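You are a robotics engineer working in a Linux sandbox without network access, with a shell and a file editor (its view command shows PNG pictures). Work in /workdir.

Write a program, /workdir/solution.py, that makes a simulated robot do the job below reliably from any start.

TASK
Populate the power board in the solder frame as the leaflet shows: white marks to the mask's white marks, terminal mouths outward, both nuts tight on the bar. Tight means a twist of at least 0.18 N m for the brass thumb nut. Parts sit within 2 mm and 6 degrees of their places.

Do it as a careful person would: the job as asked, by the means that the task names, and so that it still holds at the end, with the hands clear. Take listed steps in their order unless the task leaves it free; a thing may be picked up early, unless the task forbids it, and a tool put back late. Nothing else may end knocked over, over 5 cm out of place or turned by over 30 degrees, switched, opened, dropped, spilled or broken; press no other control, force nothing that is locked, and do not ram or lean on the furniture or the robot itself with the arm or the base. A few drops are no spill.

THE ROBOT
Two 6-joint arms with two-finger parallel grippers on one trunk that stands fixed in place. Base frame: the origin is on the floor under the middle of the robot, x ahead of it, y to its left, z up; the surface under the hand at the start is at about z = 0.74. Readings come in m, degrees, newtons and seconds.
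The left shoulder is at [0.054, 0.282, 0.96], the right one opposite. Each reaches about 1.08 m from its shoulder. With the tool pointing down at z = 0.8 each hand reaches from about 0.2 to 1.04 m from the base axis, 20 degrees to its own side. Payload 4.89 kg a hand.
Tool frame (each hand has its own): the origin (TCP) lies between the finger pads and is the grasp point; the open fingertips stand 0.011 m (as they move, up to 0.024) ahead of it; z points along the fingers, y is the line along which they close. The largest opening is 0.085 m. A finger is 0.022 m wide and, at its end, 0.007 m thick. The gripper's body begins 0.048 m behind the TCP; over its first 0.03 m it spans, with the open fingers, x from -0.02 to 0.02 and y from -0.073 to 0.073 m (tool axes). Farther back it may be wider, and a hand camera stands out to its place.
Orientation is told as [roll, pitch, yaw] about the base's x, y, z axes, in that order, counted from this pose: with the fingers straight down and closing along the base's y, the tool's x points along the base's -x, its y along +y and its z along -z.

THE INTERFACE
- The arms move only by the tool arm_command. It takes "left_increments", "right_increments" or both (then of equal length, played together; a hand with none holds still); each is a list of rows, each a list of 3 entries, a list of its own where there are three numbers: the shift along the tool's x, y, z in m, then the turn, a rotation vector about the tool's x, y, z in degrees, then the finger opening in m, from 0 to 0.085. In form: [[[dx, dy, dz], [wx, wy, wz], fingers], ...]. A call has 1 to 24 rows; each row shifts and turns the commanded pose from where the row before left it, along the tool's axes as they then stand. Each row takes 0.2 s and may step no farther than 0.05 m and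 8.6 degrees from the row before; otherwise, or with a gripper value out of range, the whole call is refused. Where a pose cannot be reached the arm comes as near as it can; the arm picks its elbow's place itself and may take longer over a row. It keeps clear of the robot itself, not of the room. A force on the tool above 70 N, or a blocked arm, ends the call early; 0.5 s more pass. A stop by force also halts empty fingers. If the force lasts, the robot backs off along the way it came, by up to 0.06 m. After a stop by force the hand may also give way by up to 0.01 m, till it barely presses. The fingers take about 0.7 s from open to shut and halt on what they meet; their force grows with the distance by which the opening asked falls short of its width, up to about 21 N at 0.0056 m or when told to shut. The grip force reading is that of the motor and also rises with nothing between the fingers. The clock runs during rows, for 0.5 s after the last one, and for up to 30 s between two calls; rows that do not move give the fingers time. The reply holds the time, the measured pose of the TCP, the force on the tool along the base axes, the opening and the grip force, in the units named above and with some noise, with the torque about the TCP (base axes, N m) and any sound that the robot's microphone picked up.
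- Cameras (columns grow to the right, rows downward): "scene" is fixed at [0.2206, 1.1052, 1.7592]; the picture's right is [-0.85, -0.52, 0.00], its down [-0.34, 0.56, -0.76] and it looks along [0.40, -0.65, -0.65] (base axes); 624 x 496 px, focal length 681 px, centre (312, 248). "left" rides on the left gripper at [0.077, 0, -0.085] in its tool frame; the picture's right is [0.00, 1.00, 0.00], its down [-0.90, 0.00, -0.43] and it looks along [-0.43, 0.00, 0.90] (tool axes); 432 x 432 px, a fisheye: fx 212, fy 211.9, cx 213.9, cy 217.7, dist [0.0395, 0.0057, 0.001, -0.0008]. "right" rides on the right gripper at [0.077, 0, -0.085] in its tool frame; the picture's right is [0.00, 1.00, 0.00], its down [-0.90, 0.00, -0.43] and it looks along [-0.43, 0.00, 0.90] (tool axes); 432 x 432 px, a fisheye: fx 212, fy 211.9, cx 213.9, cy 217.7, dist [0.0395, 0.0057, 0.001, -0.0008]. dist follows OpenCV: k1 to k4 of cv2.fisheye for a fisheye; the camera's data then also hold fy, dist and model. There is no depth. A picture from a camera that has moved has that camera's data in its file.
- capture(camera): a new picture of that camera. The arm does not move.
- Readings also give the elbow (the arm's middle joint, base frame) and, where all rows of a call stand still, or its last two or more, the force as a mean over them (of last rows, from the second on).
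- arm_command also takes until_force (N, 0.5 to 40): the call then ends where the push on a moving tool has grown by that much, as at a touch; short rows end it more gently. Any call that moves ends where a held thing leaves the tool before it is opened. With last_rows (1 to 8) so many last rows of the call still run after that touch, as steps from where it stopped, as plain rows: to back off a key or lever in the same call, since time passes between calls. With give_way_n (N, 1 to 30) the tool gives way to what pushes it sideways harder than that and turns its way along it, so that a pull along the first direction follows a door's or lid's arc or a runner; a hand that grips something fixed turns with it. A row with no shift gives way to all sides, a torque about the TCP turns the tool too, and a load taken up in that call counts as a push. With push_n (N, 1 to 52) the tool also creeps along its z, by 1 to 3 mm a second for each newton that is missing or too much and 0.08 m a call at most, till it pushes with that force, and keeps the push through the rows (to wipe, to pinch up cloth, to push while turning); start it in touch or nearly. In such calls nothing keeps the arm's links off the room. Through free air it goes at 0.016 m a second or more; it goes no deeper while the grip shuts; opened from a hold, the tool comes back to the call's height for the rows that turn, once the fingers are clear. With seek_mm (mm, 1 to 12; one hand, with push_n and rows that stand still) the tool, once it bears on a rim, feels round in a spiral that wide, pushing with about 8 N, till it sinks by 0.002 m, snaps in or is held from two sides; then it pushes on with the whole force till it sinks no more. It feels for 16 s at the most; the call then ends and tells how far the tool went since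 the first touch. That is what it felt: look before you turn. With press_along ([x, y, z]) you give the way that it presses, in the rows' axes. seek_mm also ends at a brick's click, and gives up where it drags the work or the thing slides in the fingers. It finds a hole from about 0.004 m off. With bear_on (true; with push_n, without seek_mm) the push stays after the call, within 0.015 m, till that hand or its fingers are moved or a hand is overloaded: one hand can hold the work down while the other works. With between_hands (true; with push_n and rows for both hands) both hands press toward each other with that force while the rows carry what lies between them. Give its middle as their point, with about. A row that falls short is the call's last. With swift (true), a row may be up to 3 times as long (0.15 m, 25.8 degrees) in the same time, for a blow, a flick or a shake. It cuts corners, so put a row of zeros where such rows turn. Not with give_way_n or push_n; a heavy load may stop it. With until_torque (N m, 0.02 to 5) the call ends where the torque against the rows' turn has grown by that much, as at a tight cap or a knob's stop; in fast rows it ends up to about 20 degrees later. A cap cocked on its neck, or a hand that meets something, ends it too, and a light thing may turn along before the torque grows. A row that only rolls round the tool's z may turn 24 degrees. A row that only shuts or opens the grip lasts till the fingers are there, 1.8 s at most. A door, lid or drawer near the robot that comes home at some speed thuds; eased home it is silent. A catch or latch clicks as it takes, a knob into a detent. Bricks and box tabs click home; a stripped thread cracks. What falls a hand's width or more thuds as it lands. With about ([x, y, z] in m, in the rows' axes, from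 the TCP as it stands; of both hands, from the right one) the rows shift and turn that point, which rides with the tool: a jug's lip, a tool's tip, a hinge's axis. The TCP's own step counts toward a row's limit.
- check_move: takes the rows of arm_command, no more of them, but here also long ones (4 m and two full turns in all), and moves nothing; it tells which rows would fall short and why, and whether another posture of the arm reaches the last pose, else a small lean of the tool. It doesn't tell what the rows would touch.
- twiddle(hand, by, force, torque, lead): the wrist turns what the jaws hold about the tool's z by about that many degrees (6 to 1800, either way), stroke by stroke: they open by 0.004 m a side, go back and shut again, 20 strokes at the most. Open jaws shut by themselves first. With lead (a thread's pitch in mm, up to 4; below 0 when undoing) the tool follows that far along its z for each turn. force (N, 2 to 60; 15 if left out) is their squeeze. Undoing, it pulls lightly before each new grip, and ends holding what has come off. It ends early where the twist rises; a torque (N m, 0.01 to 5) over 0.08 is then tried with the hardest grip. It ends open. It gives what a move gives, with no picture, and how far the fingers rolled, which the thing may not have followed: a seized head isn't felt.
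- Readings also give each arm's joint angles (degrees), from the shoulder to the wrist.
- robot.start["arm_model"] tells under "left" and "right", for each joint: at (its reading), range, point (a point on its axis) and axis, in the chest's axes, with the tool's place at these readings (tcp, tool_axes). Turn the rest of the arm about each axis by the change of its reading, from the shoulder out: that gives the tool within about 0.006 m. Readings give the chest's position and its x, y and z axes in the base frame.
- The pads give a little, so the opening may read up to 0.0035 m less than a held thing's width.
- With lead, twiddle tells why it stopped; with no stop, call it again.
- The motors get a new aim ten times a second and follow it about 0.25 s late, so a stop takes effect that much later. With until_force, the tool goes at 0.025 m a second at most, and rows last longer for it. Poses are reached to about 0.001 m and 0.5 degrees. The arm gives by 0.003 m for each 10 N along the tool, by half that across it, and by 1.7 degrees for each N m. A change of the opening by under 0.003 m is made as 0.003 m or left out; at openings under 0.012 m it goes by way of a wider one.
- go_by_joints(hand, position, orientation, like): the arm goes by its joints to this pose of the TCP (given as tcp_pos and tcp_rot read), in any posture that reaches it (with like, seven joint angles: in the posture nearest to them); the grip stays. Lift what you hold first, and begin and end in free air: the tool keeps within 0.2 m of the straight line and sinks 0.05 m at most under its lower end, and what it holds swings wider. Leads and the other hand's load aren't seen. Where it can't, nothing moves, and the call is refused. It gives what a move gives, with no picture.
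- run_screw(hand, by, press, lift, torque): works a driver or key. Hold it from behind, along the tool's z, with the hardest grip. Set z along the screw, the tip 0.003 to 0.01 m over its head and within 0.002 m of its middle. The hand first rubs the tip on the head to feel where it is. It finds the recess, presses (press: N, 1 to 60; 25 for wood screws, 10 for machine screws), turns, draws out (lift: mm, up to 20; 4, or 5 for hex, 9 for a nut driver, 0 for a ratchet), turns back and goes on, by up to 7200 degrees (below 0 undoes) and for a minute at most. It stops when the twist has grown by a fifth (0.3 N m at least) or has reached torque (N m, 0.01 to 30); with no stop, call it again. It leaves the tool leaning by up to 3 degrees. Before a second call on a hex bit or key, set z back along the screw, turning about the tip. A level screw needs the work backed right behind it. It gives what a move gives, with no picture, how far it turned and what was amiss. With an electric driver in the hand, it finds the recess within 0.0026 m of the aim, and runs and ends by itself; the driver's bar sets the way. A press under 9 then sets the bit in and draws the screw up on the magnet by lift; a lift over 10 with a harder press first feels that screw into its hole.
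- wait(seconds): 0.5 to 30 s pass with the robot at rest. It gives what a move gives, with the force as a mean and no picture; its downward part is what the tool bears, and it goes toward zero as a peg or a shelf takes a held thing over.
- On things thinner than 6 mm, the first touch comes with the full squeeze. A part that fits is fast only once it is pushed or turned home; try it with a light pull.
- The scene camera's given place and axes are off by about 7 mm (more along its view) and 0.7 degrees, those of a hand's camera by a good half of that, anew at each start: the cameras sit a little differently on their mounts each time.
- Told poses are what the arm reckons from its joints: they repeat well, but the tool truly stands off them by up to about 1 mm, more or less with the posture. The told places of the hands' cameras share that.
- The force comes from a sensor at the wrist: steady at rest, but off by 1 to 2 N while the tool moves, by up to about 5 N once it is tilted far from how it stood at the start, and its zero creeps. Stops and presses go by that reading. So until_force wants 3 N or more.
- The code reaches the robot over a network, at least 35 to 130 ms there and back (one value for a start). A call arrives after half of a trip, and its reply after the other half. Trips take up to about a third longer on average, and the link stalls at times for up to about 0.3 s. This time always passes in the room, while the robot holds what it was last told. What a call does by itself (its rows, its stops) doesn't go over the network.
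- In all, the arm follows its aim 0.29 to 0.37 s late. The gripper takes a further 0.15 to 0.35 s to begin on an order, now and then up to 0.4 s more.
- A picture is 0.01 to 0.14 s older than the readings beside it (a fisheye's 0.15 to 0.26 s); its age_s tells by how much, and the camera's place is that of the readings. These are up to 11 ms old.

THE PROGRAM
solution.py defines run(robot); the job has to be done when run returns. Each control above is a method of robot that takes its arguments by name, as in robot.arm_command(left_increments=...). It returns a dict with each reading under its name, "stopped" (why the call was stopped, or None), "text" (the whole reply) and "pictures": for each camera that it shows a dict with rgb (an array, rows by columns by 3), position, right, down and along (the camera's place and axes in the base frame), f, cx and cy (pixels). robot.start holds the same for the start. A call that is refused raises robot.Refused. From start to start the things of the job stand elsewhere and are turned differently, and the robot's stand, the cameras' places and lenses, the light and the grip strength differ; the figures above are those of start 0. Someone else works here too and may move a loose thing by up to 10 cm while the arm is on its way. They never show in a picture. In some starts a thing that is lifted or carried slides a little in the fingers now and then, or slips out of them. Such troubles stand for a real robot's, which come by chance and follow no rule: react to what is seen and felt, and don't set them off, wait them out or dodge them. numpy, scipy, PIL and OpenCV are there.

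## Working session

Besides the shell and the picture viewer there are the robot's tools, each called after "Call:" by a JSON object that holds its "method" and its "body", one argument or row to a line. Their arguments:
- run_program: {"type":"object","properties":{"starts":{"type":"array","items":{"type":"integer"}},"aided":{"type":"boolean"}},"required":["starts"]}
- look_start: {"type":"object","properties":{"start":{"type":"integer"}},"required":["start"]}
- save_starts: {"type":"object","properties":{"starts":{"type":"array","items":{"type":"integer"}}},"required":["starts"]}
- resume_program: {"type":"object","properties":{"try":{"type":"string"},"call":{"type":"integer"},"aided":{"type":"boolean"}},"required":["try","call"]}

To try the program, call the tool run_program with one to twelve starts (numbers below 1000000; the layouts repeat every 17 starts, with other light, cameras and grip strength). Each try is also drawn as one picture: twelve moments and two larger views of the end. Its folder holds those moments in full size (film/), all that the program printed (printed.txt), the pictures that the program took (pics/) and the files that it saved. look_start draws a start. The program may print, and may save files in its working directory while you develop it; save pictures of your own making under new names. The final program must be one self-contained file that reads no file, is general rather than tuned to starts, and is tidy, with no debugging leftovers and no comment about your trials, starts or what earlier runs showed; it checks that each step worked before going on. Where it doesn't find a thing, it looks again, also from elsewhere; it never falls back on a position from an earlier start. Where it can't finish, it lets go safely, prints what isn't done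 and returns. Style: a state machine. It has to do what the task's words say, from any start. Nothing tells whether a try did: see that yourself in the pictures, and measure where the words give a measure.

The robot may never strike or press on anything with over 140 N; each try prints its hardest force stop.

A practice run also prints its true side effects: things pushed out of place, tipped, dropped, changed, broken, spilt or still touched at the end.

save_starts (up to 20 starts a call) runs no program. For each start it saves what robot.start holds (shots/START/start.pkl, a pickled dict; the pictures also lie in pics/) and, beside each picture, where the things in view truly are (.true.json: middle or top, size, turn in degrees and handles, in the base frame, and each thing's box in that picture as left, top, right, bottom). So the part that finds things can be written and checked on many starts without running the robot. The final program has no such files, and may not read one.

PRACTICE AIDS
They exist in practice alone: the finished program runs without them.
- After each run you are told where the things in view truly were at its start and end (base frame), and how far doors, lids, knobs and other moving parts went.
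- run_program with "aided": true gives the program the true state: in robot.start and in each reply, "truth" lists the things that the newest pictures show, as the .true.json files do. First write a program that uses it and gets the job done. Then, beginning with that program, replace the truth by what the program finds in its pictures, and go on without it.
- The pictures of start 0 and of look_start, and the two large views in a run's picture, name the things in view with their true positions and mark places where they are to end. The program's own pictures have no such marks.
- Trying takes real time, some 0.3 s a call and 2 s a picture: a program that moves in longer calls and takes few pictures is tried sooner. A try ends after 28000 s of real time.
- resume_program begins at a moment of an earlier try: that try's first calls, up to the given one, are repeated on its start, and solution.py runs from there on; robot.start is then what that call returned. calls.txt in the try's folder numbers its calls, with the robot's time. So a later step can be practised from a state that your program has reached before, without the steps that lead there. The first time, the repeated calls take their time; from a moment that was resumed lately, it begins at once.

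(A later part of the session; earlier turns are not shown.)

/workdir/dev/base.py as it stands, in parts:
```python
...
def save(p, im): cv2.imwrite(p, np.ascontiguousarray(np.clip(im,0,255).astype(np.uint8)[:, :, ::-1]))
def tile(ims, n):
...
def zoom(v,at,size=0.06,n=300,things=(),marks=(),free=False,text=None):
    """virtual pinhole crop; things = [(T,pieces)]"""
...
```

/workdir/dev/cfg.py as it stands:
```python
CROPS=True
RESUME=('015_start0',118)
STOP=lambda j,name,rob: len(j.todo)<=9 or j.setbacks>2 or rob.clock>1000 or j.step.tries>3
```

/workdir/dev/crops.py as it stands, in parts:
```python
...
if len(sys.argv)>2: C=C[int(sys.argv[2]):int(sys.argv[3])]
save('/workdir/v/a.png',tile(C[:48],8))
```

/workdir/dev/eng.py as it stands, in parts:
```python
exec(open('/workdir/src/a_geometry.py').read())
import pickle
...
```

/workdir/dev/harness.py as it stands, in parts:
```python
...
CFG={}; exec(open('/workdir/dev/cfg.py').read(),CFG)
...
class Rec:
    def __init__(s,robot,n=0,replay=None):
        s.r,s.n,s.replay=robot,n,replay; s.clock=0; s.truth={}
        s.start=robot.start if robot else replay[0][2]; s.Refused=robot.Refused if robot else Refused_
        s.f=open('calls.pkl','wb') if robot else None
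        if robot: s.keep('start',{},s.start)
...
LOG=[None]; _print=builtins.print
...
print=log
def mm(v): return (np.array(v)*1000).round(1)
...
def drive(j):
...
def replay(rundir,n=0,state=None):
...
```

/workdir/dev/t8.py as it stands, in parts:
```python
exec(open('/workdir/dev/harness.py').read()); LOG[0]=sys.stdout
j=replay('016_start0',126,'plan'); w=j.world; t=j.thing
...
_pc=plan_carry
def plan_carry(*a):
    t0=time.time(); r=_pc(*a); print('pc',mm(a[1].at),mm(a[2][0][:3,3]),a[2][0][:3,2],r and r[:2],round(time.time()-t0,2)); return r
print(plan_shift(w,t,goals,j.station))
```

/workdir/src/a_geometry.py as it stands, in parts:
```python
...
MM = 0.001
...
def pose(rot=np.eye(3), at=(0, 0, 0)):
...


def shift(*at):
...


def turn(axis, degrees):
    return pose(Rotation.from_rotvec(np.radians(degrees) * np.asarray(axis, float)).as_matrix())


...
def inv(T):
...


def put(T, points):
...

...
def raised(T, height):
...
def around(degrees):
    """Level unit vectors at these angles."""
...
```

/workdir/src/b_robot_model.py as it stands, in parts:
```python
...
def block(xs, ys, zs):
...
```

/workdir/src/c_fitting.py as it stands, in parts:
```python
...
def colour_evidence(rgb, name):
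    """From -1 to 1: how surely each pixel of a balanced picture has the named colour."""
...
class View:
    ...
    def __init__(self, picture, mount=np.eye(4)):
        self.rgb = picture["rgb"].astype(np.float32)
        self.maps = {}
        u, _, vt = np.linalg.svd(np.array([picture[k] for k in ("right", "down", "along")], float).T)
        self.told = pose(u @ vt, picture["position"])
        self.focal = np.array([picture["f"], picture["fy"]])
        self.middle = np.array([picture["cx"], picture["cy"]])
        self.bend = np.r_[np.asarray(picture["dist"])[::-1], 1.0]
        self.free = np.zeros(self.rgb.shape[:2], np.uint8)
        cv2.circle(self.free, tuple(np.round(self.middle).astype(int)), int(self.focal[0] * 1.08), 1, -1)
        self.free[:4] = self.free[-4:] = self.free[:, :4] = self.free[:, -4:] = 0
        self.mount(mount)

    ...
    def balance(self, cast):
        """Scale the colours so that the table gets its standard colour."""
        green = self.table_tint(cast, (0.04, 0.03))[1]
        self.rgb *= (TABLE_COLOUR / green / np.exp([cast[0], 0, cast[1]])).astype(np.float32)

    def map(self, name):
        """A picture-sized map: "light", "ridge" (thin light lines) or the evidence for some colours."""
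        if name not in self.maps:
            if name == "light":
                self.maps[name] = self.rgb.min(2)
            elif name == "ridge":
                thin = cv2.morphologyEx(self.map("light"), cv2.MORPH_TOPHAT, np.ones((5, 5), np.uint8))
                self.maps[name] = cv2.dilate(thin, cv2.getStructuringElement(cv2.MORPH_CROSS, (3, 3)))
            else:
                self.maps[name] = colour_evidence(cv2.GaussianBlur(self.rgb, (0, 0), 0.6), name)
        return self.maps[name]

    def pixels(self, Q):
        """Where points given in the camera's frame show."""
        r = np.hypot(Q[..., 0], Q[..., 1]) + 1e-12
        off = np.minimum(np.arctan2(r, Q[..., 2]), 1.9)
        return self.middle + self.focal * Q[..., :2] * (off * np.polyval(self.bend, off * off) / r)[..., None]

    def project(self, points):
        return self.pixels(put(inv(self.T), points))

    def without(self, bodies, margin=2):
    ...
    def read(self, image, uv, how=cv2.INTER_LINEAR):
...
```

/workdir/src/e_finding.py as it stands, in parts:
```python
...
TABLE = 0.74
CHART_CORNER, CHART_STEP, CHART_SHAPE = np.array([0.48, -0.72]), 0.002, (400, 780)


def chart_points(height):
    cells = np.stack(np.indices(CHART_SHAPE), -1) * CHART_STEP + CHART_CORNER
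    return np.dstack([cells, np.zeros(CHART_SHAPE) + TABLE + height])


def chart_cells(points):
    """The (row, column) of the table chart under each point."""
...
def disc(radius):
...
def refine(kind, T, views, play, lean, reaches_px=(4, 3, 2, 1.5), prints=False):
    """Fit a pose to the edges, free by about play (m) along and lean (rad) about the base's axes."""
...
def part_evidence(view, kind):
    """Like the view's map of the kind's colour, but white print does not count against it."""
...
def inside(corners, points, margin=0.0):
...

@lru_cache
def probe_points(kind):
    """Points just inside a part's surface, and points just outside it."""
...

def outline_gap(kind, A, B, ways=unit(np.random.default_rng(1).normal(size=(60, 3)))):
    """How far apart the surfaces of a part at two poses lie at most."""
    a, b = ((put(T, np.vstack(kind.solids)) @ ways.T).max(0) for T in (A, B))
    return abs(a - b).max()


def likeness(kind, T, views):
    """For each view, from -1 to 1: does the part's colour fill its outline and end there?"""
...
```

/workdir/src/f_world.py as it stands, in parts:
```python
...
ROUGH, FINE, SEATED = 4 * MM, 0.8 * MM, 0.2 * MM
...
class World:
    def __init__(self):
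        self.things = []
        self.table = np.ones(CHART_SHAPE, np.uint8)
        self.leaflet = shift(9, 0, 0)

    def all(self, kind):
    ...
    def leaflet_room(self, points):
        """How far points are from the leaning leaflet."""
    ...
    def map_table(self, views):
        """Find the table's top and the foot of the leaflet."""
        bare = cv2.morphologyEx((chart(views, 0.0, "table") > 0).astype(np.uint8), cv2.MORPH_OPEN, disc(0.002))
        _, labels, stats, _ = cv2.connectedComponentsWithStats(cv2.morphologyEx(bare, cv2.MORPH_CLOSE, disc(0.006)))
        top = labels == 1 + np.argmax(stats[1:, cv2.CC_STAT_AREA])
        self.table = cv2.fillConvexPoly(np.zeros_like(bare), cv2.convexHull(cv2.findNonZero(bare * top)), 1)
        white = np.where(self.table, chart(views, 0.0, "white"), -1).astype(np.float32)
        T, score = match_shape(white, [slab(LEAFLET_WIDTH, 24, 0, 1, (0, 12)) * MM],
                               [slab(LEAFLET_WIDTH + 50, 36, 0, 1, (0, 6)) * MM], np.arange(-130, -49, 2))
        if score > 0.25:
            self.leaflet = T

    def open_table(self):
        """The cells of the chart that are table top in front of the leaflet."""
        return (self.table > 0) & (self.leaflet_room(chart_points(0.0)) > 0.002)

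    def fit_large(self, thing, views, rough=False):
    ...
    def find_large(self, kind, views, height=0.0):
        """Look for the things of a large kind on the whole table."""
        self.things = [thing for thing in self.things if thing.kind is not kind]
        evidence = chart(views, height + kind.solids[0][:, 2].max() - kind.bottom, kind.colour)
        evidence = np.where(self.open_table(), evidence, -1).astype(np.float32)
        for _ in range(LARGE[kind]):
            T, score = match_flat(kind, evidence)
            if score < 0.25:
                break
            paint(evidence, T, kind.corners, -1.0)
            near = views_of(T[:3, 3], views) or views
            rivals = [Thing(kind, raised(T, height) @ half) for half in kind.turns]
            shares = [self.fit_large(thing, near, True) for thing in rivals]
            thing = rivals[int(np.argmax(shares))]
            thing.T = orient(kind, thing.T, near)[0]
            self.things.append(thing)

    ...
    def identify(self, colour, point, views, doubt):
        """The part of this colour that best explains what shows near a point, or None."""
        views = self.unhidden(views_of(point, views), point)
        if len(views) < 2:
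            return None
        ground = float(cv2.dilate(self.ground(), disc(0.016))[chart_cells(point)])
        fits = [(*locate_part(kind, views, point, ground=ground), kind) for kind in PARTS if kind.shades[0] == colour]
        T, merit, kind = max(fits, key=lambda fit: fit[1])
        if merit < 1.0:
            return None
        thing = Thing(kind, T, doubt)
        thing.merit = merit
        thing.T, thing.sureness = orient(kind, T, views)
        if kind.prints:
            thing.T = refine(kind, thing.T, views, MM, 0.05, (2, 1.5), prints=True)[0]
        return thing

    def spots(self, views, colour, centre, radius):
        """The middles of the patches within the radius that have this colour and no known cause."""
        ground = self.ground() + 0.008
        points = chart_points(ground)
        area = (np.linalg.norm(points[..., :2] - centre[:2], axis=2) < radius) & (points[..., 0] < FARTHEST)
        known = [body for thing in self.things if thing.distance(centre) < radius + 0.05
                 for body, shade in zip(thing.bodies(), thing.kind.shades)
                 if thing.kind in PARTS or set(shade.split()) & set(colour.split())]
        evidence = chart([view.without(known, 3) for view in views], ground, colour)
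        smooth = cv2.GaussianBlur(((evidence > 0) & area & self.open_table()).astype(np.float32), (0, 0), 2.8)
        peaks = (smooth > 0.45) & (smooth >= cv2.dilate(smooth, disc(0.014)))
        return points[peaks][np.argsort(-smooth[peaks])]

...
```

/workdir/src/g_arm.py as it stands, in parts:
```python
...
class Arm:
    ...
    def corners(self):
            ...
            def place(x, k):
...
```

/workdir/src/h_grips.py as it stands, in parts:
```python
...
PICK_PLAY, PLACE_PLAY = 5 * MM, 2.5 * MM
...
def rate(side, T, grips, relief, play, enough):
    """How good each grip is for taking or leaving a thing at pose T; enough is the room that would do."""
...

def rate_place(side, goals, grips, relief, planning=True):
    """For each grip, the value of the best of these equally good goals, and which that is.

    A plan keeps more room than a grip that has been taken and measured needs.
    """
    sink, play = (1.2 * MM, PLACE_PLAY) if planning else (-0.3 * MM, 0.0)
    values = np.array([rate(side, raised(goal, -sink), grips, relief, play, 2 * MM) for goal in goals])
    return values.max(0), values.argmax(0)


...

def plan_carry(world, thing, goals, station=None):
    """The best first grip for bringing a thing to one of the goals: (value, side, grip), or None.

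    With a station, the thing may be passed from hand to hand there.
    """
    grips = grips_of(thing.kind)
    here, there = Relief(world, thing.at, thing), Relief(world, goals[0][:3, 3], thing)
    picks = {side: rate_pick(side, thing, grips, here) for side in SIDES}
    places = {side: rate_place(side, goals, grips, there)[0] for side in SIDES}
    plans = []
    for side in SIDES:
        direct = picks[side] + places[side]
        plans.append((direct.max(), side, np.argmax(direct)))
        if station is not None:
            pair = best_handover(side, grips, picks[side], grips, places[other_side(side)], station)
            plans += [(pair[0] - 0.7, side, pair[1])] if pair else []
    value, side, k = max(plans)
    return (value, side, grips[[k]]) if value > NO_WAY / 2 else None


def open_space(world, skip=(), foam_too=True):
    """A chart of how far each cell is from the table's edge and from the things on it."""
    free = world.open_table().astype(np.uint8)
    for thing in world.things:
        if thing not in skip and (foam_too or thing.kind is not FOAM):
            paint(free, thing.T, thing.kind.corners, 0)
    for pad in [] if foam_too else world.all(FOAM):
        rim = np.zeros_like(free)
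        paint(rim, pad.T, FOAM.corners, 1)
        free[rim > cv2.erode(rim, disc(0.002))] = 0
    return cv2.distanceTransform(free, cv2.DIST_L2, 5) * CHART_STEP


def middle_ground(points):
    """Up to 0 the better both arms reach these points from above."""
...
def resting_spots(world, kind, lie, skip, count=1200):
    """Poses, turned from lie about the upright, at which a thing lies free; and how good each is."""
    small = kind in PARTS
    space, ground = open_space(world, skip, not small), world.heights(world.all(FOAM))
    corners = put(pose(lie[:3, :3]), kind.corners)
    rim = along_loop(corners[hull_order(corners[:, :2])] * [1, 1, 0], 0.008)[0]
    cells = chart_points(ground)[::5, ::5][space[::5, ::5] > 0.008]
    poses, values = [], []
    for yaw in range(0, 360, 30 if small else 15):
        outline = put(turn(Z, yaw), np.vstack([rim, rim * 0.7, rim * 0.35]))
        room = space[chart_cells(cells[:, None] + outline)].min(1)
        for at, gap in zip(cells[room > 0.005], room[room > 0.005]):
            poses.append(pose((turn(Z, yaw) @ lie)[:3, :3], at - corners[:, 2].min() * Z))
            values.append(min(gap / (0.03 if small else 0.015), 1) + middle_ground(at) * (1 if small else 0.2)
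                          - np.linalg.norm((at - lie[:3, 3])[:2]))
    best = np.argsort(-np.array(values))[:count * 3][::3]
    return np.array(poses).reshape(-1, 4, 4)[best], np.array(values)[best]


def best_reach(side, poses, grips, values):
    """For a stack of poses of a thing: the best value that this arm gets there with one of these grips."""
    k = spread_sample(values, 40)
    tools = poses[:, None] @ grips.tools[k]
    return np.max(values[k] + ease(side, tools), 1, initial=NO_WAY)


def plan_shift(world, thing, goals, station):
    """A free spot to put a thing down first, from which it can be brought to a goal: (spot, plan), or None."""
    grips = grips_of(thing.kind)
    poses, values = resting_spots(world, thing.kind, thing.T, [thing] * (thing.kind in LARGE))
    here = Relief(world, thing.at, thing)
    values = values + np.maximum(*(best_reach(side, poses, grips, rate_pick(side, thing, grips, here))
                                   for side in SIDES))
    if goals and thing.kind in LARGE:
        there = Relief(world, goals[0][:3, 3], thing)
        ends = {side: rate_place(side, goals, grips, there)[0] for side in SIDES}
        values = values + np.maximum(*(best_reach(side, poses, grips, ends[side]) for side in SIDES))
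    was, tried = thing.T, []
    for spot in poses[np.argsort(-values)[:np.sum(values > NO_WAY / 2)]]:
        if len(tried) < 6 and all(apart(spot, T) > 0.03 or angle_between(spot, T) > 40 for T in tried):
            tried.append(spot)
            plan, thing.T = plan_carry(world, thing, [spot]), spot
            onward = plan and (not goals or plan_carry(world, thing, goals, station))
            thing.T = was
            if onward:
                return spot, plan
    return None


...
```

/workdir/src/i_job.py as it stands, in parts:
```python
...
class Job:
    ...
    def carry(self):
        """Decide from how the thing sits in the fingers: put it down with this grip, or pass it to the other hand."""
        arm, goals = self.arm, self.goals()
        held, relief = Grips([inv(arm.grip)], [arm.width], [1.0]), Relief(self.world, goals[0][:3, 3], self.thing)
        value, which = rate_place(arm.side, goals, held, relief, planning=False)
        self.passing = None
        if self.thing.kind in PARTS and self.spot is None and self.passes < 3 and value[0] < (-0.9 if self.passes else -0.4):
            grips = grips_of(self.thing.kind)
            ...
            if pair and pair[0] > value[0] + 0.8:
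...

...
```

```bash
cd /workdir; cat > dev/prof.py <<'E'
import sys,cProfile,pstats,resource
exec(open('/workdir/dev/harness.py').read()); LOG[0]=open('/tmp/replay.log','w'); CFG.pop('STOP',0); CFG['CROPS']=False
j=replay(sys.argv[1],int(sys.argv[2]))
t0=time.time(); c0=time.process_time()
pr=cProfile.Profile(); pr.enable(); drive(j); pr.disable()
_print('real',time.time()-t0,'cpu',time.process_time()-c0,'rss',resource.getrusage(0).ru_maxrss/1e3)
st=pstats.Stats(pr); rows=sorted(st.stats.items(),key=lambda kv:-kv[1][3])
for (f,l,n),(cc,nc,tt,ct,_) in [r for r in rows if 'src/' in r[0][0]][:int(sys.argv[3]) if len(sys.argv)>3 else 36]: _print('%-22s n%6d own %5.1f cum %5.1f'%(n,nc,tt,ct))
E
python3 dev/prof.py 015_start0 0; tail -2 /tmp/replay.log; env | grep -i -E "thread|omp"; python3 -c "import cv2;print(cv2.getNumThreads())"
```

```text
real 122.01580333709717 cpu 123.222066284 rss 679.86
run                    n     1 own   0.0 cum 122.0
calibrate              n     1 own   0.0 cum  87.6
find_parts             n     4 own   0.0 cum  87.1
identify               n    27 own   0.0 cum  76.1
take_stock             n     1 own   0.0 cum  75.7
locate_part            n    55 own   0.0 cum  75.1
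guesses                n    55 own  20.4 cum  61.3
look                   n     4 own   0.0 cum  26.7
renew                  n     3 own   0.0 cum  25.1
fit_outline            n   312 own   0.7 cum  18.5
refine                 n   302 own   0.0 cum  15.1
find_large             n     4 own   0.0 cum  13.6
match_shape            n     8 own   0.2 cum  12.1
find_edges             n  6316 own   1.8 cum  11.1
chart                  n    37 own   1.3 cum  11.0
spots                  n    28 own   0.2 cum  10.9
match_flat             n     6 own   0.0 cum   9.9
project                n 25132 own   0.1 cum   8.5
pixels                 n 54188 own   5.8 cum   8.0
plan                   n     3 own   0.0 cum   5.9
plan_carry             n     3 own   0.0 cum   5.7
misfit                 n  8128 own   0.4 cum   5.7
put                    n206182 own   5.1 cum   5.3
map_table              n     2 own   0.0 cum   4.6
edges                  n  5438 own   0.1 cum   4.0
map                    n  2726 own   0.0 cum   3.6
leaflet_room           n   578 own   0.2 cum   3.4
open_table             n    33 own   0.0 cum   3.3
hull_seen_from         n  9007 own   0.5 cum   3.3
read                   n 36191 own   0.2 cum   3.3
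turn                   n 80287 own   2.2 cum   2.8
rate                   n    18 own   0.0 cum   2.8
unit                   n 45834 own   0.8 cum   2.7
colour_evidence        n   381 own   0.9 cum   2.7
pose                   n278563 own   0.9 cum   2.6
without                n   440 own   0.1 cum   2.6
#118 t292 LOOK large capacitor
STOP diverged at 119
2
```

```bash
cd /workdir; python3 - <<'E'
p='src/e_finding.py'; s=open(p).read()
a=s.index('@lru_cache\ndef probe_points'); b=s.index('def outline_gap')
s=s[:a]+'''VOXEL = 1.5 * MM


@lru_cache
def postures_of(kind):
    """The ways a part may lie or lean: rotations, leans, the origin's height, and voxels just in and outside it."""
    cloud = np.random.default_rng(0).uniform(-0.026, 0.026, (20000, 3))
    depth = [np.any([inside(solid, cloud, margin * MM) for solid in kind.solids], 0) for margin in (-3, -1, 2, 4)]
    tips = [(0, 0)] + [(lean, way) for lean in (14, 28) for way in range(0, 360, 60)]
    ways = [(turn(Z, yaw) @ turn(around(float(way)), lean) @ rest, lean) for rest in kind.rests
            for yaw in range(0, 1 if kind.round and abs(rest[2, 2]) > 0.99 else 180 if kind.cues else 360, 15)
            for lean, way in tips]
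    probes = [np.array([np.round(put(R, points) / VOXEL) for R, _ in ways], np.int32)
              for points in (cloud[depth[1] & ~depth[0]][:70], cloud[depth[3] & ~depth[2]][:50])]
    heights = np.array([-put(R, np.vstack(kind.solids))[:, 2].min() for R, _ in ways])
    return [R for R, _ in ways], np.array([lean for _, lean in ways]), heights, *probes


def guesses(kind, views, near, span, ground, count):
    """Rough poses at which the part fills the space that has its colour in all views."""
    corner = np.r_[near[:2] - span - 0.03, TABLE - 0.012]
    shape = (int(2 * (span + 0.03) / VOXEL) + 2,) * 2 + (int((ground + 0.066) / VOXEL) + 2,)
    voxels = (np.stack(np.indices(shape), -1) * VOXEL + corner).reshape(shape[0], -1, 3).astype(np.float32)
    total, seen, least = 0.0, 0.3, 1.0
    for view in views:
        uv = view.project(voxels)
        value, clear = view.read(part_evidence(view, kind), uv), view.clear(uv)
        total, seen, least = total + value * clear, seen + clear, np.minimum(least, np.where(clear, value, 1))
    fill, spill = (total / seen).ravel().astype(np.float32), least.ravel().astype(np.float32)
    strides = np.array([shape[1] * shape[2], shape[2], 1], np.int32)
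    rotations, leans, heights, within, without = postures_of(kind)

    def best_place(k, cells):
        lift = corner[2] + cells[:, 2] * VOXEL - TABLE - heights[k]
        cells = cells[(lift > -0.0023) & (lift < ground + 0.0068)]
        if not len(cells):
            return -9.0, k, np.zeros(3)
        start = (cells @ strides)[:, None]
        score = (fill.take(start + within[k] @ strides, mode="clip").mean(1)
                 - 0.5 * spill.take(start + without[k] @ strides, mode="clip").mean(1))
        return score.max() - 0.002 * leans[k], k, cells[np.argmax(score)]

    area = block(*[range(20, shape[0] - 20, 2)] * 2, range(shape[2])).astype(np.int32)
    middle = max((best_place(k, area) for k in np.flatnonzero(leans == 0)), key=lambda item: item[0])[2]
    area = (middle + block(*[range(-3, 4)] * 3)).astype(np.int32)
    chosen = []
    for _, k, cell in sorted((best_place(k, area) for k in range(len(leans))), key=lambda item: -item[0])[:80]:
        T = shift(corner + cell * VOXEL) @ rotations[k]
        if len(chosen) < count and all(outline_gap(kind, T, other) > 0.0028 for other in chosen):
            chosen.append(T)
    return chosen


'''+s[b:]
s=s.replace('''def chart_points(height):
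    cells = np.stack(np.indices(CHART_SHAPE), -1) * CHART_STEP + CHART_CORNER
    return np.dstack([cells, np.zeros(CHART_SHAPE) + TABLE + height])
''','''CHART_GRID = (np.stack(np.indices(CHART_SHAPE), -1) * CHART_STEP + CHART_CORNER).astype(np.float32)


def chart_points(height):
    return np.dstack([CHART_GRID, np.zeros(CHART_SHAPE, np.float32) + np.float32(TABLE + height)])
''').replace("(400, 780)\n\n\nCHART_GRID","(400, 780)\nCHART_GRID")
open(p,'w').write(s)
p='src/a_geometry.py'; s=open(p).read()
s=s.replace("    return pose(Rotation.from_rotvec(np.radians(degrees) * np.asarray(axis, float)).as_matrix())","    return pose(cv2.Rodrigues(np.radians(degrees) * np.asarray(axis, float))[0])")
open(p,'w').write(s)
p='src/c_fitting.py'; s=open(p).read()
s=s.replace('''        r = np.hypot(Q[..., 0], Q[..., 1]) + 1e-12
        off = np.minimum(np.arctan2(r, Q[..., 2]), 1.9)
        return self.middle + self.focal * Q[..., :2] * (off * np.polyval(self.bend, off * off) / r)[..., None]

    def project(self, points):
        return self.pixels(put(inv(self.T), points))
''','''        x, y = Q[..., 0], Q[..., 1]
        r = np.sqrt(x * x + y * y) + 1e-12
        off = np.minimum(np.arctan2(r, Q[..., 2]), 1.9)
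        t, (k1, k2, k3, k4) = off * off, self.bend
        scale = off * (1 + t * (k1 + t * (k2 + t * (k3 + t * k4)))) / r
        return np.stack([x * scale * self.focal[0] + self.middle[0], y * scale * self.focal[1] + self.middle[1]], -1)

    def project(self, points):
        kind = np.float32 if points.size > 9000 else float
        return self.pixels((points.astype(kind) - self.eye.astype(kind)) @ self.T[:3, :3].astype(kind))
''')
s=s.replace('''        self.focal = np.array([picture["f"], picture["fy"]])
        self.middle = np.array([picture["cx"], picture["cy"]])
        self.bend = np.r_[np.asarray(picture["dist"])[::-1], 1.0]
''','''        self.focal = float(picture["f"]), float(picture["fy"])
        self.middle = float(picture["cx"]), float(picture["cy"])
        self.bend = [float(k) for k in picture["dist"]]
''')
s=s.replace('''                self.maps[name] = colour_evidence(cv2.GaussianBlur(self.rgb, (0, 0), 0.6), name)
        return self.maps[name]
''','''                self.maps[name] = colour_evidence(cv2.GaussianBlur(self.rgb, (0, 0), 0.6), name)
            for old in list(self.maps)[:-5]:
                del self.maps[old]
        return self.maps[name]
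''')
open(p,'w').write(s)
p='src/f_world.py'; s=open(p).read()
s=s.replace('''        if score > 0.25:
            self.leaflet = T

    def open_table(self):
        """The cells of the chart that are table top in front of the leaflet."""
        return (self.table > 0) & (self.leaflet_room(chart_points(0.0)) > 0.002)
''','''        if score > 0.25:
            self.leaflet = T
        self.table = (self.table > 0) & (self.leaflet_room(chart_points(0.0)) > 0.002)
''').replace("self.open_table()","self.table").replace("self.table = np.ones(CHART_SHAPE, np.uint8)","self.table = np.ones(CHART_SHAPE, bool)")
s=s.replace('"""Find the table\'s top and the foot of the leaflet."""','"""Find the foot of the leaflet, and the cells of the chart that are table top in front of it."""')
open(p,'w').write(s)
p='src/h_grips.py'; s=open(p).read()
s=s.replace("world.open_table()","world.table")
open(p,'w').write(s)
E
grep -n "open_table" src/*.py; python3 dev/prof.py 015_start0 0 22; grep identify /tmp/replay.log | cut -c1-130 | head -24
```

```text
real 57.39504647254944 cpu 58.540111988 rss 490.224
run                    n     1 own   0.0 cum  57.4
calibrate              n     1 own   0.0 cum  39.4
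take_stock             n     1 own   0.0 cum  30.3
find_parts             n     4 own   0.0 cum  27.9
identify               n    26 own   0.0 cum  21.8
locate_part            n    52 own   0.0 cum  20.8
fit_outline            n   296 own   0.6 cum  16.2
refine                 n   286 own   0.0 cum  13.7
match_shape            n     8 own   0.1 cum  10.4
find_edges             n  6120 own   1.7 cum   9.9
find_large             n     4 own   0.0 cum   9.8
look                   n     4 own   0.0 cum   9.3
match_flat             n     6 own   0.0 cum   8.4
guesses                n    52 own   0.4 cum   8.3
renew                  n     3 own   0.0 cum   7.4
plan                   n     3 own   0.0 cum   6.8
plan_carry             n     3 own   0.0 cum   6.6
chart                  n    37 own   1.0 cum   6.3
spots                  n    28 own   0.2 cum   6.1
best_place             n 36050 own   2.0 cum   5.0
misfit                 n  7752 own   0.3 cum   4.9
<genexpr>              n 33527 own   0.0 cum   4.0
    identify red [688. 494.] film capacitor@[688. 495. 747.] z[-0.06 -1.    0.02] x[-1.    0.06  0.01] m1.48 s0.8
    identify red [690. -90.] film capacitor@[692. -90. 745.] z[ 0.99  0.13 -0.02] x[-0.13  0.99  0.04] m1.48 s1.0
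    identify purple [714. 144.] None
    identify purple [1008.  130.] purple capacitor@[1009.  131.  749.] z[-0.96  0.29  0.03] x[-0.28 -0.92 -0.26] m1.27 s0.8
    identify blue [780. 286.] transformer@[774. 280. 758.] z[-0.01  0.02  1.  ] x[1.   0.06 0.01] m1.58 s0.4
    identify brass [770. -70.] nut@[772. -68. 753.] z[-0.69 -0.45 -0.57] x[-0.5   0.86 -0.07] m1.20 s0.1
    identify brass [710. 236.] nut@[708. 234. 750.] z[-0.02 -0.    1.  ] x[ 1.   -0.05  0.02] m1.83 s0.7
    identify brass [816.  82.] None
    identify brass [816. 108.] None
    identify black [ 852. -134.] large capacitor@[ 856. -140.  754.] z[ 0.99 -0.01  0.15] x[ 0.03  0.99 -0.15] m1.48 s0.7
    identify black [782. 524.] relay@[779. 523. 756.] z[-0.03  0.05  1.  ] x[ 0.12  0.99 -0.04] m1.50 s0.2
    identify black [1034.  212.] large capacitor@[1029.  223.  753.] z[ 0.34  0.94 -0.01] x[ 0.9  -0.33 -0.3 ] m1.36 s0.6
    identify black [684. -12.] choke@[686. -14. 759.] z[-0.02  0.01  1.  ] x[-0.13  0.99 -0.01] m1.42 s9.0
    identify black [ 670. -206.] relay@[ 673. -204.  755.] z[-0.    0.02  1.  ] x[-0.86 -0.52  0.01] m1.42 s0.3
    identify black [800. 296.] None
    identify black [960. 512.] None
    identify black [800. 296.] None
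    identify grey [ 718. -346.] terminal@[ 717. -345.  747.] z[ 1.   -0.09  0.02] x[0.09 0.99 0.05] m1.66 s0.4
    identify grey [696. 170.] terminal@[695. 169. 747.] z[ 1.   -0.1   0.02] x[ 0.1   1.   -0.02] m1.61 s0.8
    identify grey [886. 450.] None
    identify black [962. 506.] None
    identify grey [864. 502.] None
    identify black [ 840. -140.] large capacitor@[ 856. -140.  755.] z[ 0.99 -0.01  0.16] x[ 0.05  0.97 -0.25] m1.24 s0.9
    identify black [1090. -200.] None
```

```bash
cd /workdir; cat > dev/t9.py <<'E'
exec(open('/workdir/dev/harness.py').read()); LOG[0]=open('/tmp/replay.log','w'); CFG.pop('STOP',0); CFG['CROPS']=False
_lp=locate_part; OUT=[]
def locate_part(kind,views,near,**k):
    T,m=_lp(kind,views,near,**k)
    if m<1.1 and m>0.3:
        _print(kind.name,mm(near),round(m,2),mm(T[:3,3]),T[:3,2].round(2),len(views))
        if m>0.6:
            for v in (views*2)[:4]: OUT.append(zoom(v,T[:3,3],.08,200,[(T,kind.edges)],(),True,'%s %.2f'%(kind.name[:8],m)))
    return T,m
j=replay(sys.argv[1],int(sys.argv[2])); getattr(j,j.state)()
save('/workdir/v/a.png',tile(OUT[:40],8))
E
python3 dev/t9.py 015_start0 0
```

```text
purple capacitor [714. 144. 748.] 0.98 [712.8 144.6 754. ] [0.54 0.67 0.51] 4
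nut [816.  82. 761.] 0.58 [816.   91.  754.9] [ 1.   -0.01 -0.02] 4
nut [816. 108. 761.] 0.75 [815.6  97.5 757.8] [0.97 0.01 0.23] 4
choke [ 852. -134.  748.] 0.83 [ 850.8 -132.2  756.3] [-0.02 -0.04  1.  ] 4
choke [782. 524. 748.] 1.06 [777.2 524.5 756.9] [-0.35  0.16  0.92] 4
large capacitor [782. 524. 748.] 0.99 [782.  518.7 753.1] [ 0.13  0.99 -0.07] 4
choke [1034.  212.  748.] 0.87 [1030.7  210.9  750.2] [ 0.95 -0.06 -0.31] 4
relay [1034.  212.  748.] 0.92 [1029.5  214.8  748.9] [ 0.11  0.99 -0.  ] 4
large capacitor [684. -12. 748.] 0.51 [685.7 -14.3 750.2] [ 0.23  0.97 -0.11] 4
relay [684. -12. 748.] 0.71 [684.6 -14.1 746.8] [0.97 0.01 0.22] 4
large capacitor [ 670. -206.  748.] 0.86 [ 673.2 -207.3  751.5] [0.87 0.49 0.07] 4
choke [800. 296. 748.] 0.53 [793.6 293.8 749. ] [ 0.14  0.94 -0.3 ] 4
large capacitor [800. 296. 748.] 0.4 [803.3 290.5 747.6] [ 0.97  0.23 -0.  ] 4
relay [800. 296. 748.] 0.63 [792.7 298.6 747.1] [-0.07  0.07  1.  ] 4
choke [960. 512. 750.] 0.79 [969.7 515.3 756.7] [ 0.03  0.98 -0.22] 4
relay [960. 512. 750.] 0.38 [956.9 518.8 751.9] [-0.67  0.73  0.11] 4
choke [800. 296. 748.] 0.53 [793.6 293.8 749. ] [ 0.14  0.94 -0.3 ] 4
large capacitor [800. 296. 748.] 0.4 [803.3 290.5 747.6] [ 0.97  0.23 -0.  ] 4
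relay [800. 296. 748.] 0.63 [792.7 298.6 747.1] [-0.07  0.07  1.  ] 4
terminal [886. 450. 750.] 0.5 [883.9 451.  760.7] [-0.24  0.97 -0.11] 4
```

View /workdir/v/a.png

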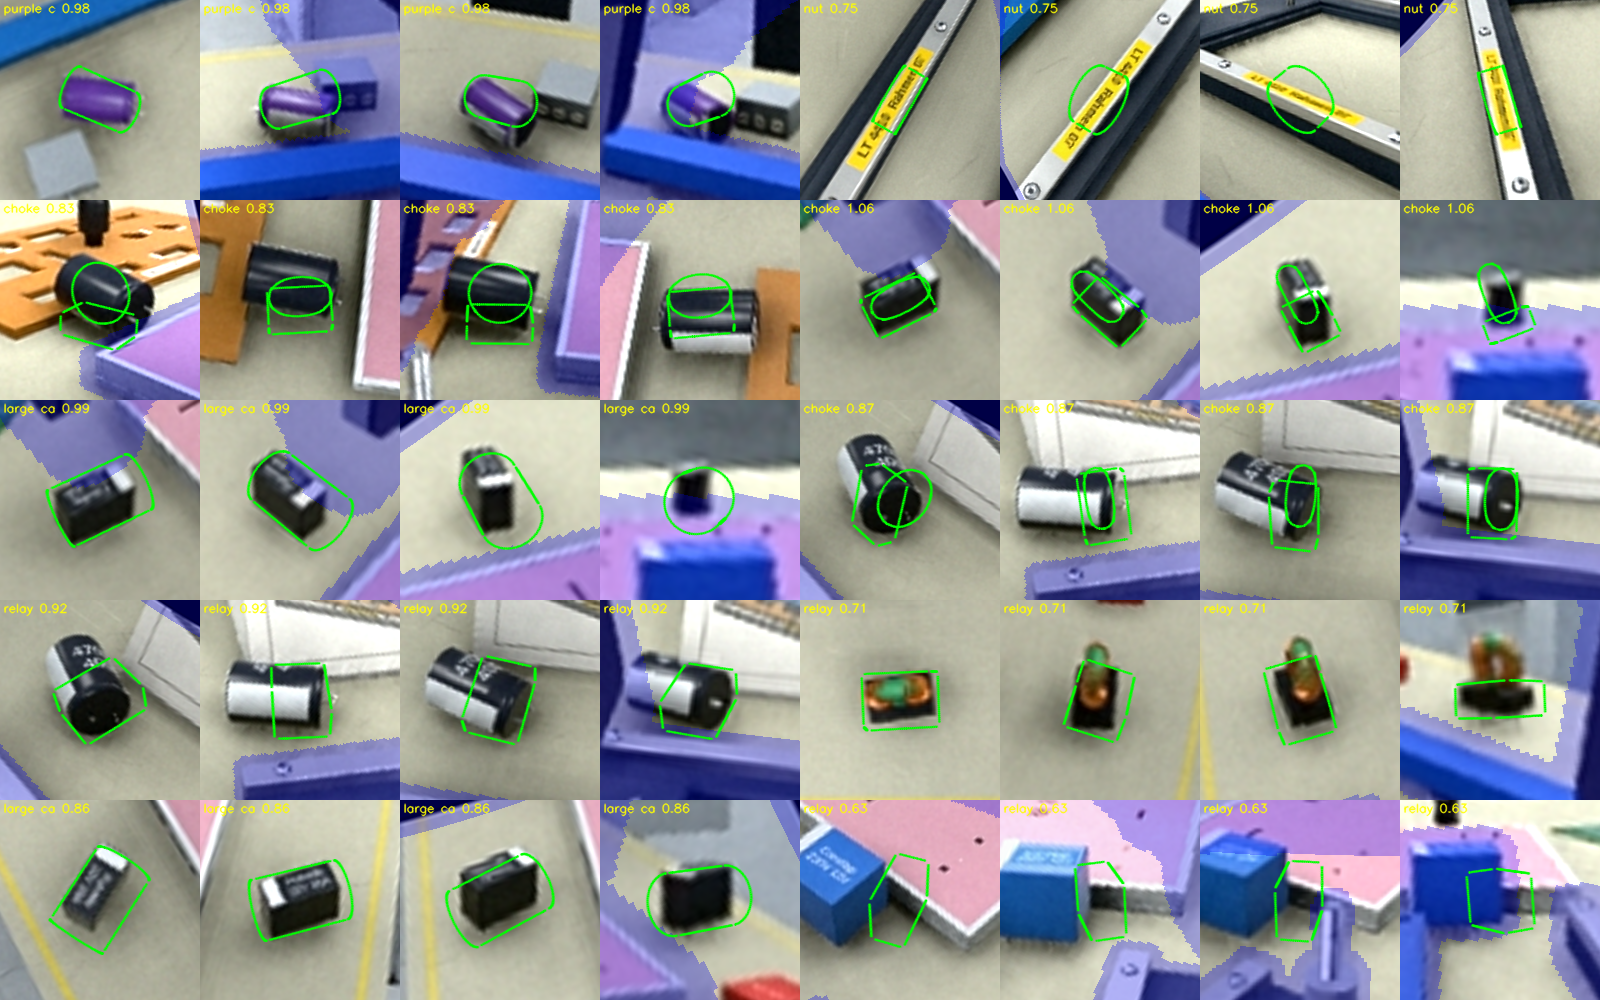

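```bash
cd /workdir; python3 - <<'E'
p='src/e_finding.py'; s=open(p).read()
s=s.replace('''def guesses(kind, views, near, span, ground, count):
    """Rough poses at which the part fills the space that has its colour in all views."""
    corner = np.r_[near[:2] - span - 0.03, TABLE - 0.012]
    shape = (int(2 * (span + 0.03) / VOXEL) + 2,) * 2 + (int((ground + 0.066) / VOXEL) + 2,)
''','''def guesses(kind, views, near, floor, ground):
    """Rough poses at which the part fills the space that has its colour in all views.

    First those at which it may lean on something as high as the ground, then those at which it rests on the floor.
    """
    corner = np.r_[near[:2] - 0.042, TABLE - 0.012]
    shape = (58, 58, int((ground + 0.066) / VOXEL) + 2)
''')
a=s.index('    def best_place(k, cells):'); b=s.index('def outline_gap')
s=s[:a]+'''    def best_place(k, cells, low=-0.0015, high=ground + 0.006):
        lift = corner[2] + cells[:, 2] * VOXEL - TABLE - heights[k]
        cells = cells[(lift > low - VOXEL / 2) & (lift <= high + VOXEL / 2)]
        if not len(cells):
            return -9.0, np.zeros(3), np.eye(4)
        start = (cells @ strides)[:, None]
        score = (fill.take(start + within[k] @ strides, mode="clip").mean(1)
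                 - 0.5 * spill.take(start + without[k] @ strides, mode="clip").mean(1))
        cell = cells[np.argmax(score)]
        at = corner + cell * VOXEL
        at[2] = TABLE + heights[k] + low if low == high else at[2]
        return score.max() - 0.002 * leans[k], cell, shift(at) @ rotations[k]

    def distinct(places, count):
        chosen = []
        for _, _, T in sorted(places, key=lambda place: -place[0])[:80]:
            if len(chosen) < count and all(outline_gap(kind, T, other) > 0.0028 for other in chosen):
                chosen.append(T)
        return chosen

    level, area = np.flatnonzero(leans == 0), block(*[range(20, 38, 2)] * 2, range(shape[2])).astype(np.int32)
    resting = [best_place(k, area, lift, lift) for k in level for lift in (floor, floor + LEAD * MM)
               if lift == floor or rotations[k][2, 2] > 0.99 and not kind.round]
    middle = max((best_place(k, area) for k in level), key=lambda place: place[0])[1]
    area = (middle + block(*[range(-3, 4)] * 3)).astype(np.int32)
    return distinct([best_place(k, area) for k in range(len(leans))], 4), distinct(resting, 2)


'''+s[b:]
a=s.index('def locate_part')
s=s[:a]+'''def locate_part(kind, views, near, floor, ground):
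    """The best pose of a part of this kind near a point, and its merit (above 1 for a good fit)."""
    leaning, resting = guesses(kind, views, near, floor, ground)
    fits = [(*refine(kind, T, views, 0.002, 0.12, (3, 2, 1.5)), 0.0) for T in leaning]
    fits += [(*refine(kind, T, views, (0.002, 0.002, 0.0002), (0.005, 0.005, 0.12)), 0.1) for T in resting]
    return max(((T, share + bonus + likeness(kind, T, views).mean()) for T, share, bonus in fits),
               key=lambda fit: fit[1])
'''
open(p,'w').write(s)
p='src/f_world.py'; s=open(p).read()
s=s.replace('''        ground = float(cv2.dilate(self.ground(), disc(0.016))[chart_cells(point)])
        fits = [(*locate_part(kind, views, point, ground=ground), kind) for kind in PARTS if kind.shades[0] == colour]
        T, merit, kind = max(fits, key=lambda fit: fit[1])
        if merit < 1.0:
''','''        ground = self.ground()
        floor, ground = (float(image[chart_cells(point)]) for image in (ground, cv2.dilate(ground, disc(0.016))))
        fits = [(*locate_part(kind, views, point, floor, ground), kind) for kind in PARTS if kind.shades[0] == colour]
        T, merit, kind = max(fits, key=lambda fit: fit[1])
        if merit < (1.0 if doubt == FINE else 0.92):
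''')
open(p,'w').write(s)
p='src/h_grips.py'; s=open(p).read()
s=s.replace('''def rate_place(side, goals, grips, relief, planning=True):
    """For each grip, the value of the best of these equally good goals, and which that is.

    A plan keeps more room than a grip that has been taken and measured needs.
    """
    sink, play = (1.2 * MM, PLACE_PLAY) if planning else (-0.3 * MM, 0.0)
    values = np.array([rate(side, raised(goal, -sink), grips, relief, play, 2 * MM) for goal in goals])
''','''def rate_place(side, goals, grips, relief, sink=1.2 * MM, play=PLACE_PLAY):
    """For each grip, the value of the best of these equally good goals, and which that is.

    sink and play are what is kept in hand for a grip that turns out deeper or wider than it was meant.
    """
    values = np.array([rate(side, raised(goal, -sink), grips, relief, play, 2 * MM) for goal in goals])
''')
s=s.replace('''def plan_carry(world, thing, goals, station=None):''','''def plan_carry(world, thing, goals, station=None, sink=1.2 * MM):''')
s=s.replace('''    places = {side: rate_place(side, goals, grips, there)[0] for side in SIDES}
    plans = []''','''    places = {side: rate_place(side, goals, grips, there, sink)[0] for side in SIDES}
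    plans = []''')
s=s.replace("plan_carry(world, thing, [spot]), spot","plan_carry(world, thing, [spot], sink=-MM), spot")
open(p,'w').write(s)
p='src/i_job.py'; s=open(p).read()
s=s.replace("value, which = rate_place(arm.side, goals, held, relief, planning=False)","value, which = rate_place(arm.side, goals, held, relief, -0.3 * MM if self.spot is None else -3 * MM, 0.0)")
open(p,'w').write(s)
p='dev/t9.py'; s=open(p).read()
s=s.replace("near,**k):\n    T,m=_lp(kind,views,near,**k)","near,*k):\n    T,m=_lp(kind,views,near,*k)")
open(p,'w').write(s)
E
python3 dev/prof.py 015_start0 0 3; grep identify /tmp/replay.log | cut -c1-130 | head -24; python3 dev/t8.py | tail -8
```

```text
real 59.22371816635132 cpu 60.415780159 rss 482.764
run                    n     1 own   0.0 cum  59.2
calibrate              n     1 own   0.0 cum  40.9
take_stock             n     1 own   0.0 cum  32.7
    identify red [688. 494.] film capacitor@[688. 495. 746.] z[-0.05 -1.    0.  ] x[ 1.   -0.05 -0.  ] m1.60 s0.8
    identify red [690. -90.] film capacitor@[691. -89. 746.] z[ 0.99  0.15 -0.  ] x[-0.15  0.99  0.  ] m1.65 s1.1
    identify purple [714. 144.] purple capacitor@[714. 144. 748.] z[0.53 0.84 0.01] x[-0.84  0.53 -0.06] m1.36 s0.6
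    identify purple [1008.  130.] purple capacitor@[1009.  131.  749.] z[-0.96  0.29  0.03] x[-0.28 -0.92 -0.27] m1.35 s0.9
    identify blue [780. 286.] transformer@[774. 280. 758.] z[-0.05  0.01  1.  ] x[1.   0.05 0.05] m1.54 s0.5
    identify brass [770. -70.] nut@[773. -67. 753.] z[0.69 0.44 0.57] x[-0.53  0.85  0.  ] m1.27 s0.0
    identify brass [710. 236.] nut@[709. 234. 750.] z[-0.  0.  1.] x[1.   0.02 0.  ] m1.91 s0.7
    identify brass [816.  82.] None
    identify brass [816. 108.] None
    identify black [ 852. -134.] large capacitor@[ 856. -140.  754.] z[ 0.99 -0.01  0.15] x[ 0.03  0.99 -0.15] m1.48 s0.7
    identify black [782. 524.] relay@[779. 523. 756.] z[-0.03  0.05  1.  ] x[ 0.12  0.99 -0.04] m1.50 s0.2
    identify black [1034.  212.] large capacitor@[1029.  223.  753.] z[ 0.34  0.94 -0.01] x[ 0.9  -0.33 -0.3 ] m1.44 s0.6
    identify black [684. -12.] choke@[686. -14. 759.] z[-0.02  0.01  1.  ] x[-0.13  0.99 -0.01] m1.42 s9.0
    identify black [ 670. -206.] relay@[ 673. -204.  755.] z[-0.  0.  1.] x[-0.86 -0.51  0.  ] m1.53 s0.3
    identify black [800. 296.] None
    identify black [960. 512.] None
    identify black [800. 296.] None
    identify grey [ 718. -346.] terminal@[ 717. -345.  748.] z[ 1.  -0.1  0. ] x[0.1 1.  0. ] m1.73 s0.6
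    identify grey [696. 170.] terminal@[695. 169. 747.] z[ 0.99 -0.1   0.  ] x[ 0.1   0.99 -0.  ] m1.68 s0.2
    identify grey [886. 450.] None
    identify black [962. 506.] None
    identify grey [864. 502.] None
    identify black [ 840. -140.] large capacitor@[ 856. -140.  755.] z[ 0.99 -0.01  0.16] x[ 0.05  0.97 -0.25] m1.24 s0.9
    identify black [1090. -200.] None
0.44 [ 0.43 -0.14 -0.89] [ 0.84 -0.29  0.45] [-16. -16.  16.] room [6.7] leaf 12.4 low 741.3
0.63 [ 0.43 -0.14 -0.89] [ 0.84 -0.29  0.45] [-16. -16.  12.] room [8.] leaf 13.7 low 741.3
0.63 [ 0.43 -0.14 -0.89] [ 0.84 -0.29  0.45] [-16. -16.   8.] room [9.2] leaf 15.0 low 741.3
0.63 [ 0.43 -0.14 -0.89] [ 0.84 -0.29  0.45] [-16. -16.   4.] room [10.5] leaf 16.3 low 741.3
0.63 [ 0.43 -0.14 -0.89] [ 0.84 -0.29  0.45] [-16. -16.   0.] room [11.8] leaf 17.6 low 741.2
0.63 [ 0.43 -0.14 -0.89] [ 0.84 -0.29  0.45] [-16. -16.  -4.] room [10.7] leaf 18.9 low 741.2
1200 6.109551429748535
928Traceback (most recent call last):
  File "/workdir/dev/t8.py", line 14, in <module>
    print(plan_shift(w,t,goals,j.station))
          ~~~~~~~~~~^^^^^^^^^^^^^^^^^^^^^
  File "/workdir/src/h_grips.py", line 281, in plan_shift
    plan, thing.T = plan_carry(world, thing, [spot], sink=-MM), spot
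                    ~~~~~~~~~~^^^^^^^^^^^^^^^^^^^^^^^^^^^^^^^^
TypeError: plan_carry() got an unexpected keyword argument 'sink'
```

```bash
cd /workdir; python3 - <<'E'
p='src/h_grips.py'; s=open(p).read()
a=s.index('    poses, values = [], []\n    for yaw in range(0, 360, 30 if small else 15):'); b=s.index('def best_reach')
s=s[:a]+'''    liking = middle_ground(cells) * (1 if small else 0.2) - np.linalg.norm((cells - lie[:3, 3])[:, :2], axis=1)
    turns = np.array([turn(Z, yaw) for yaw in range(0, 360, 30 if small else 15)])
    room = np.array([space[chart_cells(cells[:, None] + put(T, np.vstack([rim, rim * 0.7, rim * 0.35])))].min(1)
                     for T in turns])
    k, cell = np.nonzero(room > 0.005)
    values = np.minimum(room[k, cell] / (0.03 if small else 0.015), 1) + liking[cell]
    best = np.argsort(-values)[:count * 3:3]
    poses = turns[k[best]] @ lie
    poses[:, :3, 3] = cells[cell[best]] - corners[:, 2].min() * Z
    return poses, values[best]


'''+s[b:]
open(p,'w').write(s)
p='dev/t8.py'; s=open(p).read()
s=s.replace("def plan_carry(*a):\n    t0=time.time(); r=_pc(*a)","def plan_carry(*a,**k):\n    t0=time.time(); r=_pc(*a,**k)")
open(p,'w').write(s)
E
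python3 dev/t8.py | tail -12 | cut -c1-150; sed -i "s/clock=0; s.truth/clock=(robot.start['clock'] if robot else 0); s.truth/" dev/harness.py
```

```text
0.63 [ 0.43 -0.14 -0.89] [ 0.84 -0.29  0.45] [-16. -16.   8.] room [9.2] leaf 15.0 low 741.3
0.63 [ 0.43 -0.14 -0.89] [ 0.84 -0.29  0.45] [-16. -16.   4.] room [10.5] leaf 16.3 low 741.3
0.63 [ 0.43 -0.14 -0.89] [ 0.84 -0.29  0.45] [-16. -16.   0.] room [11.8] leaf 17.6 low 741.2
0.63 [ 0.43 -0.14 -0.89] [ 0.84 -0.29  0.45] [-16. -16.  -4.] room [10.7] leaf 18.9 low 741.2
1200 0.16047215461730957
928
pc [1028.8  222.5  752.5] [690.   70.  752.6] [ 0.19  -0.982  0.005] (np.float64(1.319631514793634), 'left') 1.12
pc [690.   70.  752.6] [937.8 142.7 767.9] [ 0.001 -0.003  1.   ] (np.float64(1.980642158162769), 'right') 1.01
(array([[-0.933,  0.307,  0.19 ,  0.69 ],
       [-0.182,  0.055, -0.982,  0.07 ],
       [-0.312, -0.95 ,  0.005,  0.753],
       [ 0.   ,  0.   ,  0.   ,  1.   ]]), (np.float64(1.319631514793634), 'left', <__main__.Grips object at 0x7f99c904fc50>))
```

Call:
{"method": "resume_program", "body": {
  "try": "015_start0",
  "call": 118
}}

```text
start 0: the program ran to its end; ended at 442 s after 74 calls; force stops 0; side effects: none; picture: runs/017_start0/film.png
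truly, at the start (base frame, m): solder frame middle [0.895, 0.1, 0.769], turned -90.0 degrees; blue transformer middle [0.774, 0.28, 0.756], turned 3.0 degrees; large black capacitor middle [1.028, 0.22, 0.753], turned -20.0 degrees; large black capacitor middle [0.854, -0.14, 0.755], turned 88.0 degrees; upright copper choke middle [0.686, -0.014, 0.757], turned 98.0 degrees; red film capacitor middle [0.688, -0.09, 0.746], turned 99.0 degrees; red film capacitor middle [0.689, 0.496, 0.746], turned -1.0 degrees; purple capacitor middle [1.006, 0.13, 0.749], turned -106.0 degrees; purple capacitor middle [0.713, 0.142, 0.749], turned 148.0 degrees; black relay middle [0.78, 0.521, 0.753], turned 84.0 degrees; black relay middle [0.673, -0.204, 0.753], turned -149.0 degrees; grey terminal block middle [0.693, 0.169, 0.747], turned 85.0 degrees; grey terminal block middle [0.716, -0.344, 0.747], turned 84.0 degrees; bare power board middle [0.962, 0.515, 0.757], turned -155.0 degrees; brown placement mask middle [0.94, -0.222, 0.757], turned -91.0 degrees; blue hold-down bar middle [0.752, 0.111, 0.747], turned -91.0 degrees
truly, at the end (base frame, m): solder frame middle [0.895, 0.1, 0.769], turned -90.0 degrees; blue transformer middle [0.774, 0.28, 0.756], turned 3.0 degrees; large black capacitor middle [0.939, 0.142, 0.766], turned 2.0 degrees; large black capacitor middle [0.846, -0.141, 0.752], turned 86.0 degrees; upright copper choke middle [0.938, 0.056, 0.763], turned 90.0 degrees; red film capacitor middle [0.688, -0.09, 0.746], turned 99.0 degrees; red film capacitor middle [0.689, 0.496, 0.746], turned -1.0 degrees; purple capacitor middle [1.006, 0.13, 0.749], turned -106.0 degrees; purple capacitor middle [0.713, 0.142, 0.749], turned 148.0 degrees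; black relay middle [0.78, 0.521, 0.753], turned 84.0 degrees; black relay middle [0.673, -0.204, 0.753], turned -149.0 degrees; grey terminal block middle [0.693, 0.169, 0.747], turned 85.0 degrees; grey terminal block middle [0.716, -0.344, 0.747], turned 84.0 degrees; bare power board middle [0.895, 0.099, 0.765], turned -90.0 degrees; brown placement mask middle [0.895, 0.099, 0.77], turned -90.0 degrees; blue hold-down bar middle [0.752, 0.111, 0.747], turned -91.0 degrees
left ['large capacitor', 'large capacitor', 'film capacitor', 'film capacitor', 'transformer', 'purple capacitor', 'purple capacitor', 'terminal', 'terminal', 'relay', 'relay', 'bar', 'nut', 'nut'] setbacks 0 {'put_aside': 1, 'look_again': 2, 'hand_over': 1} real 135 cpu 21
```

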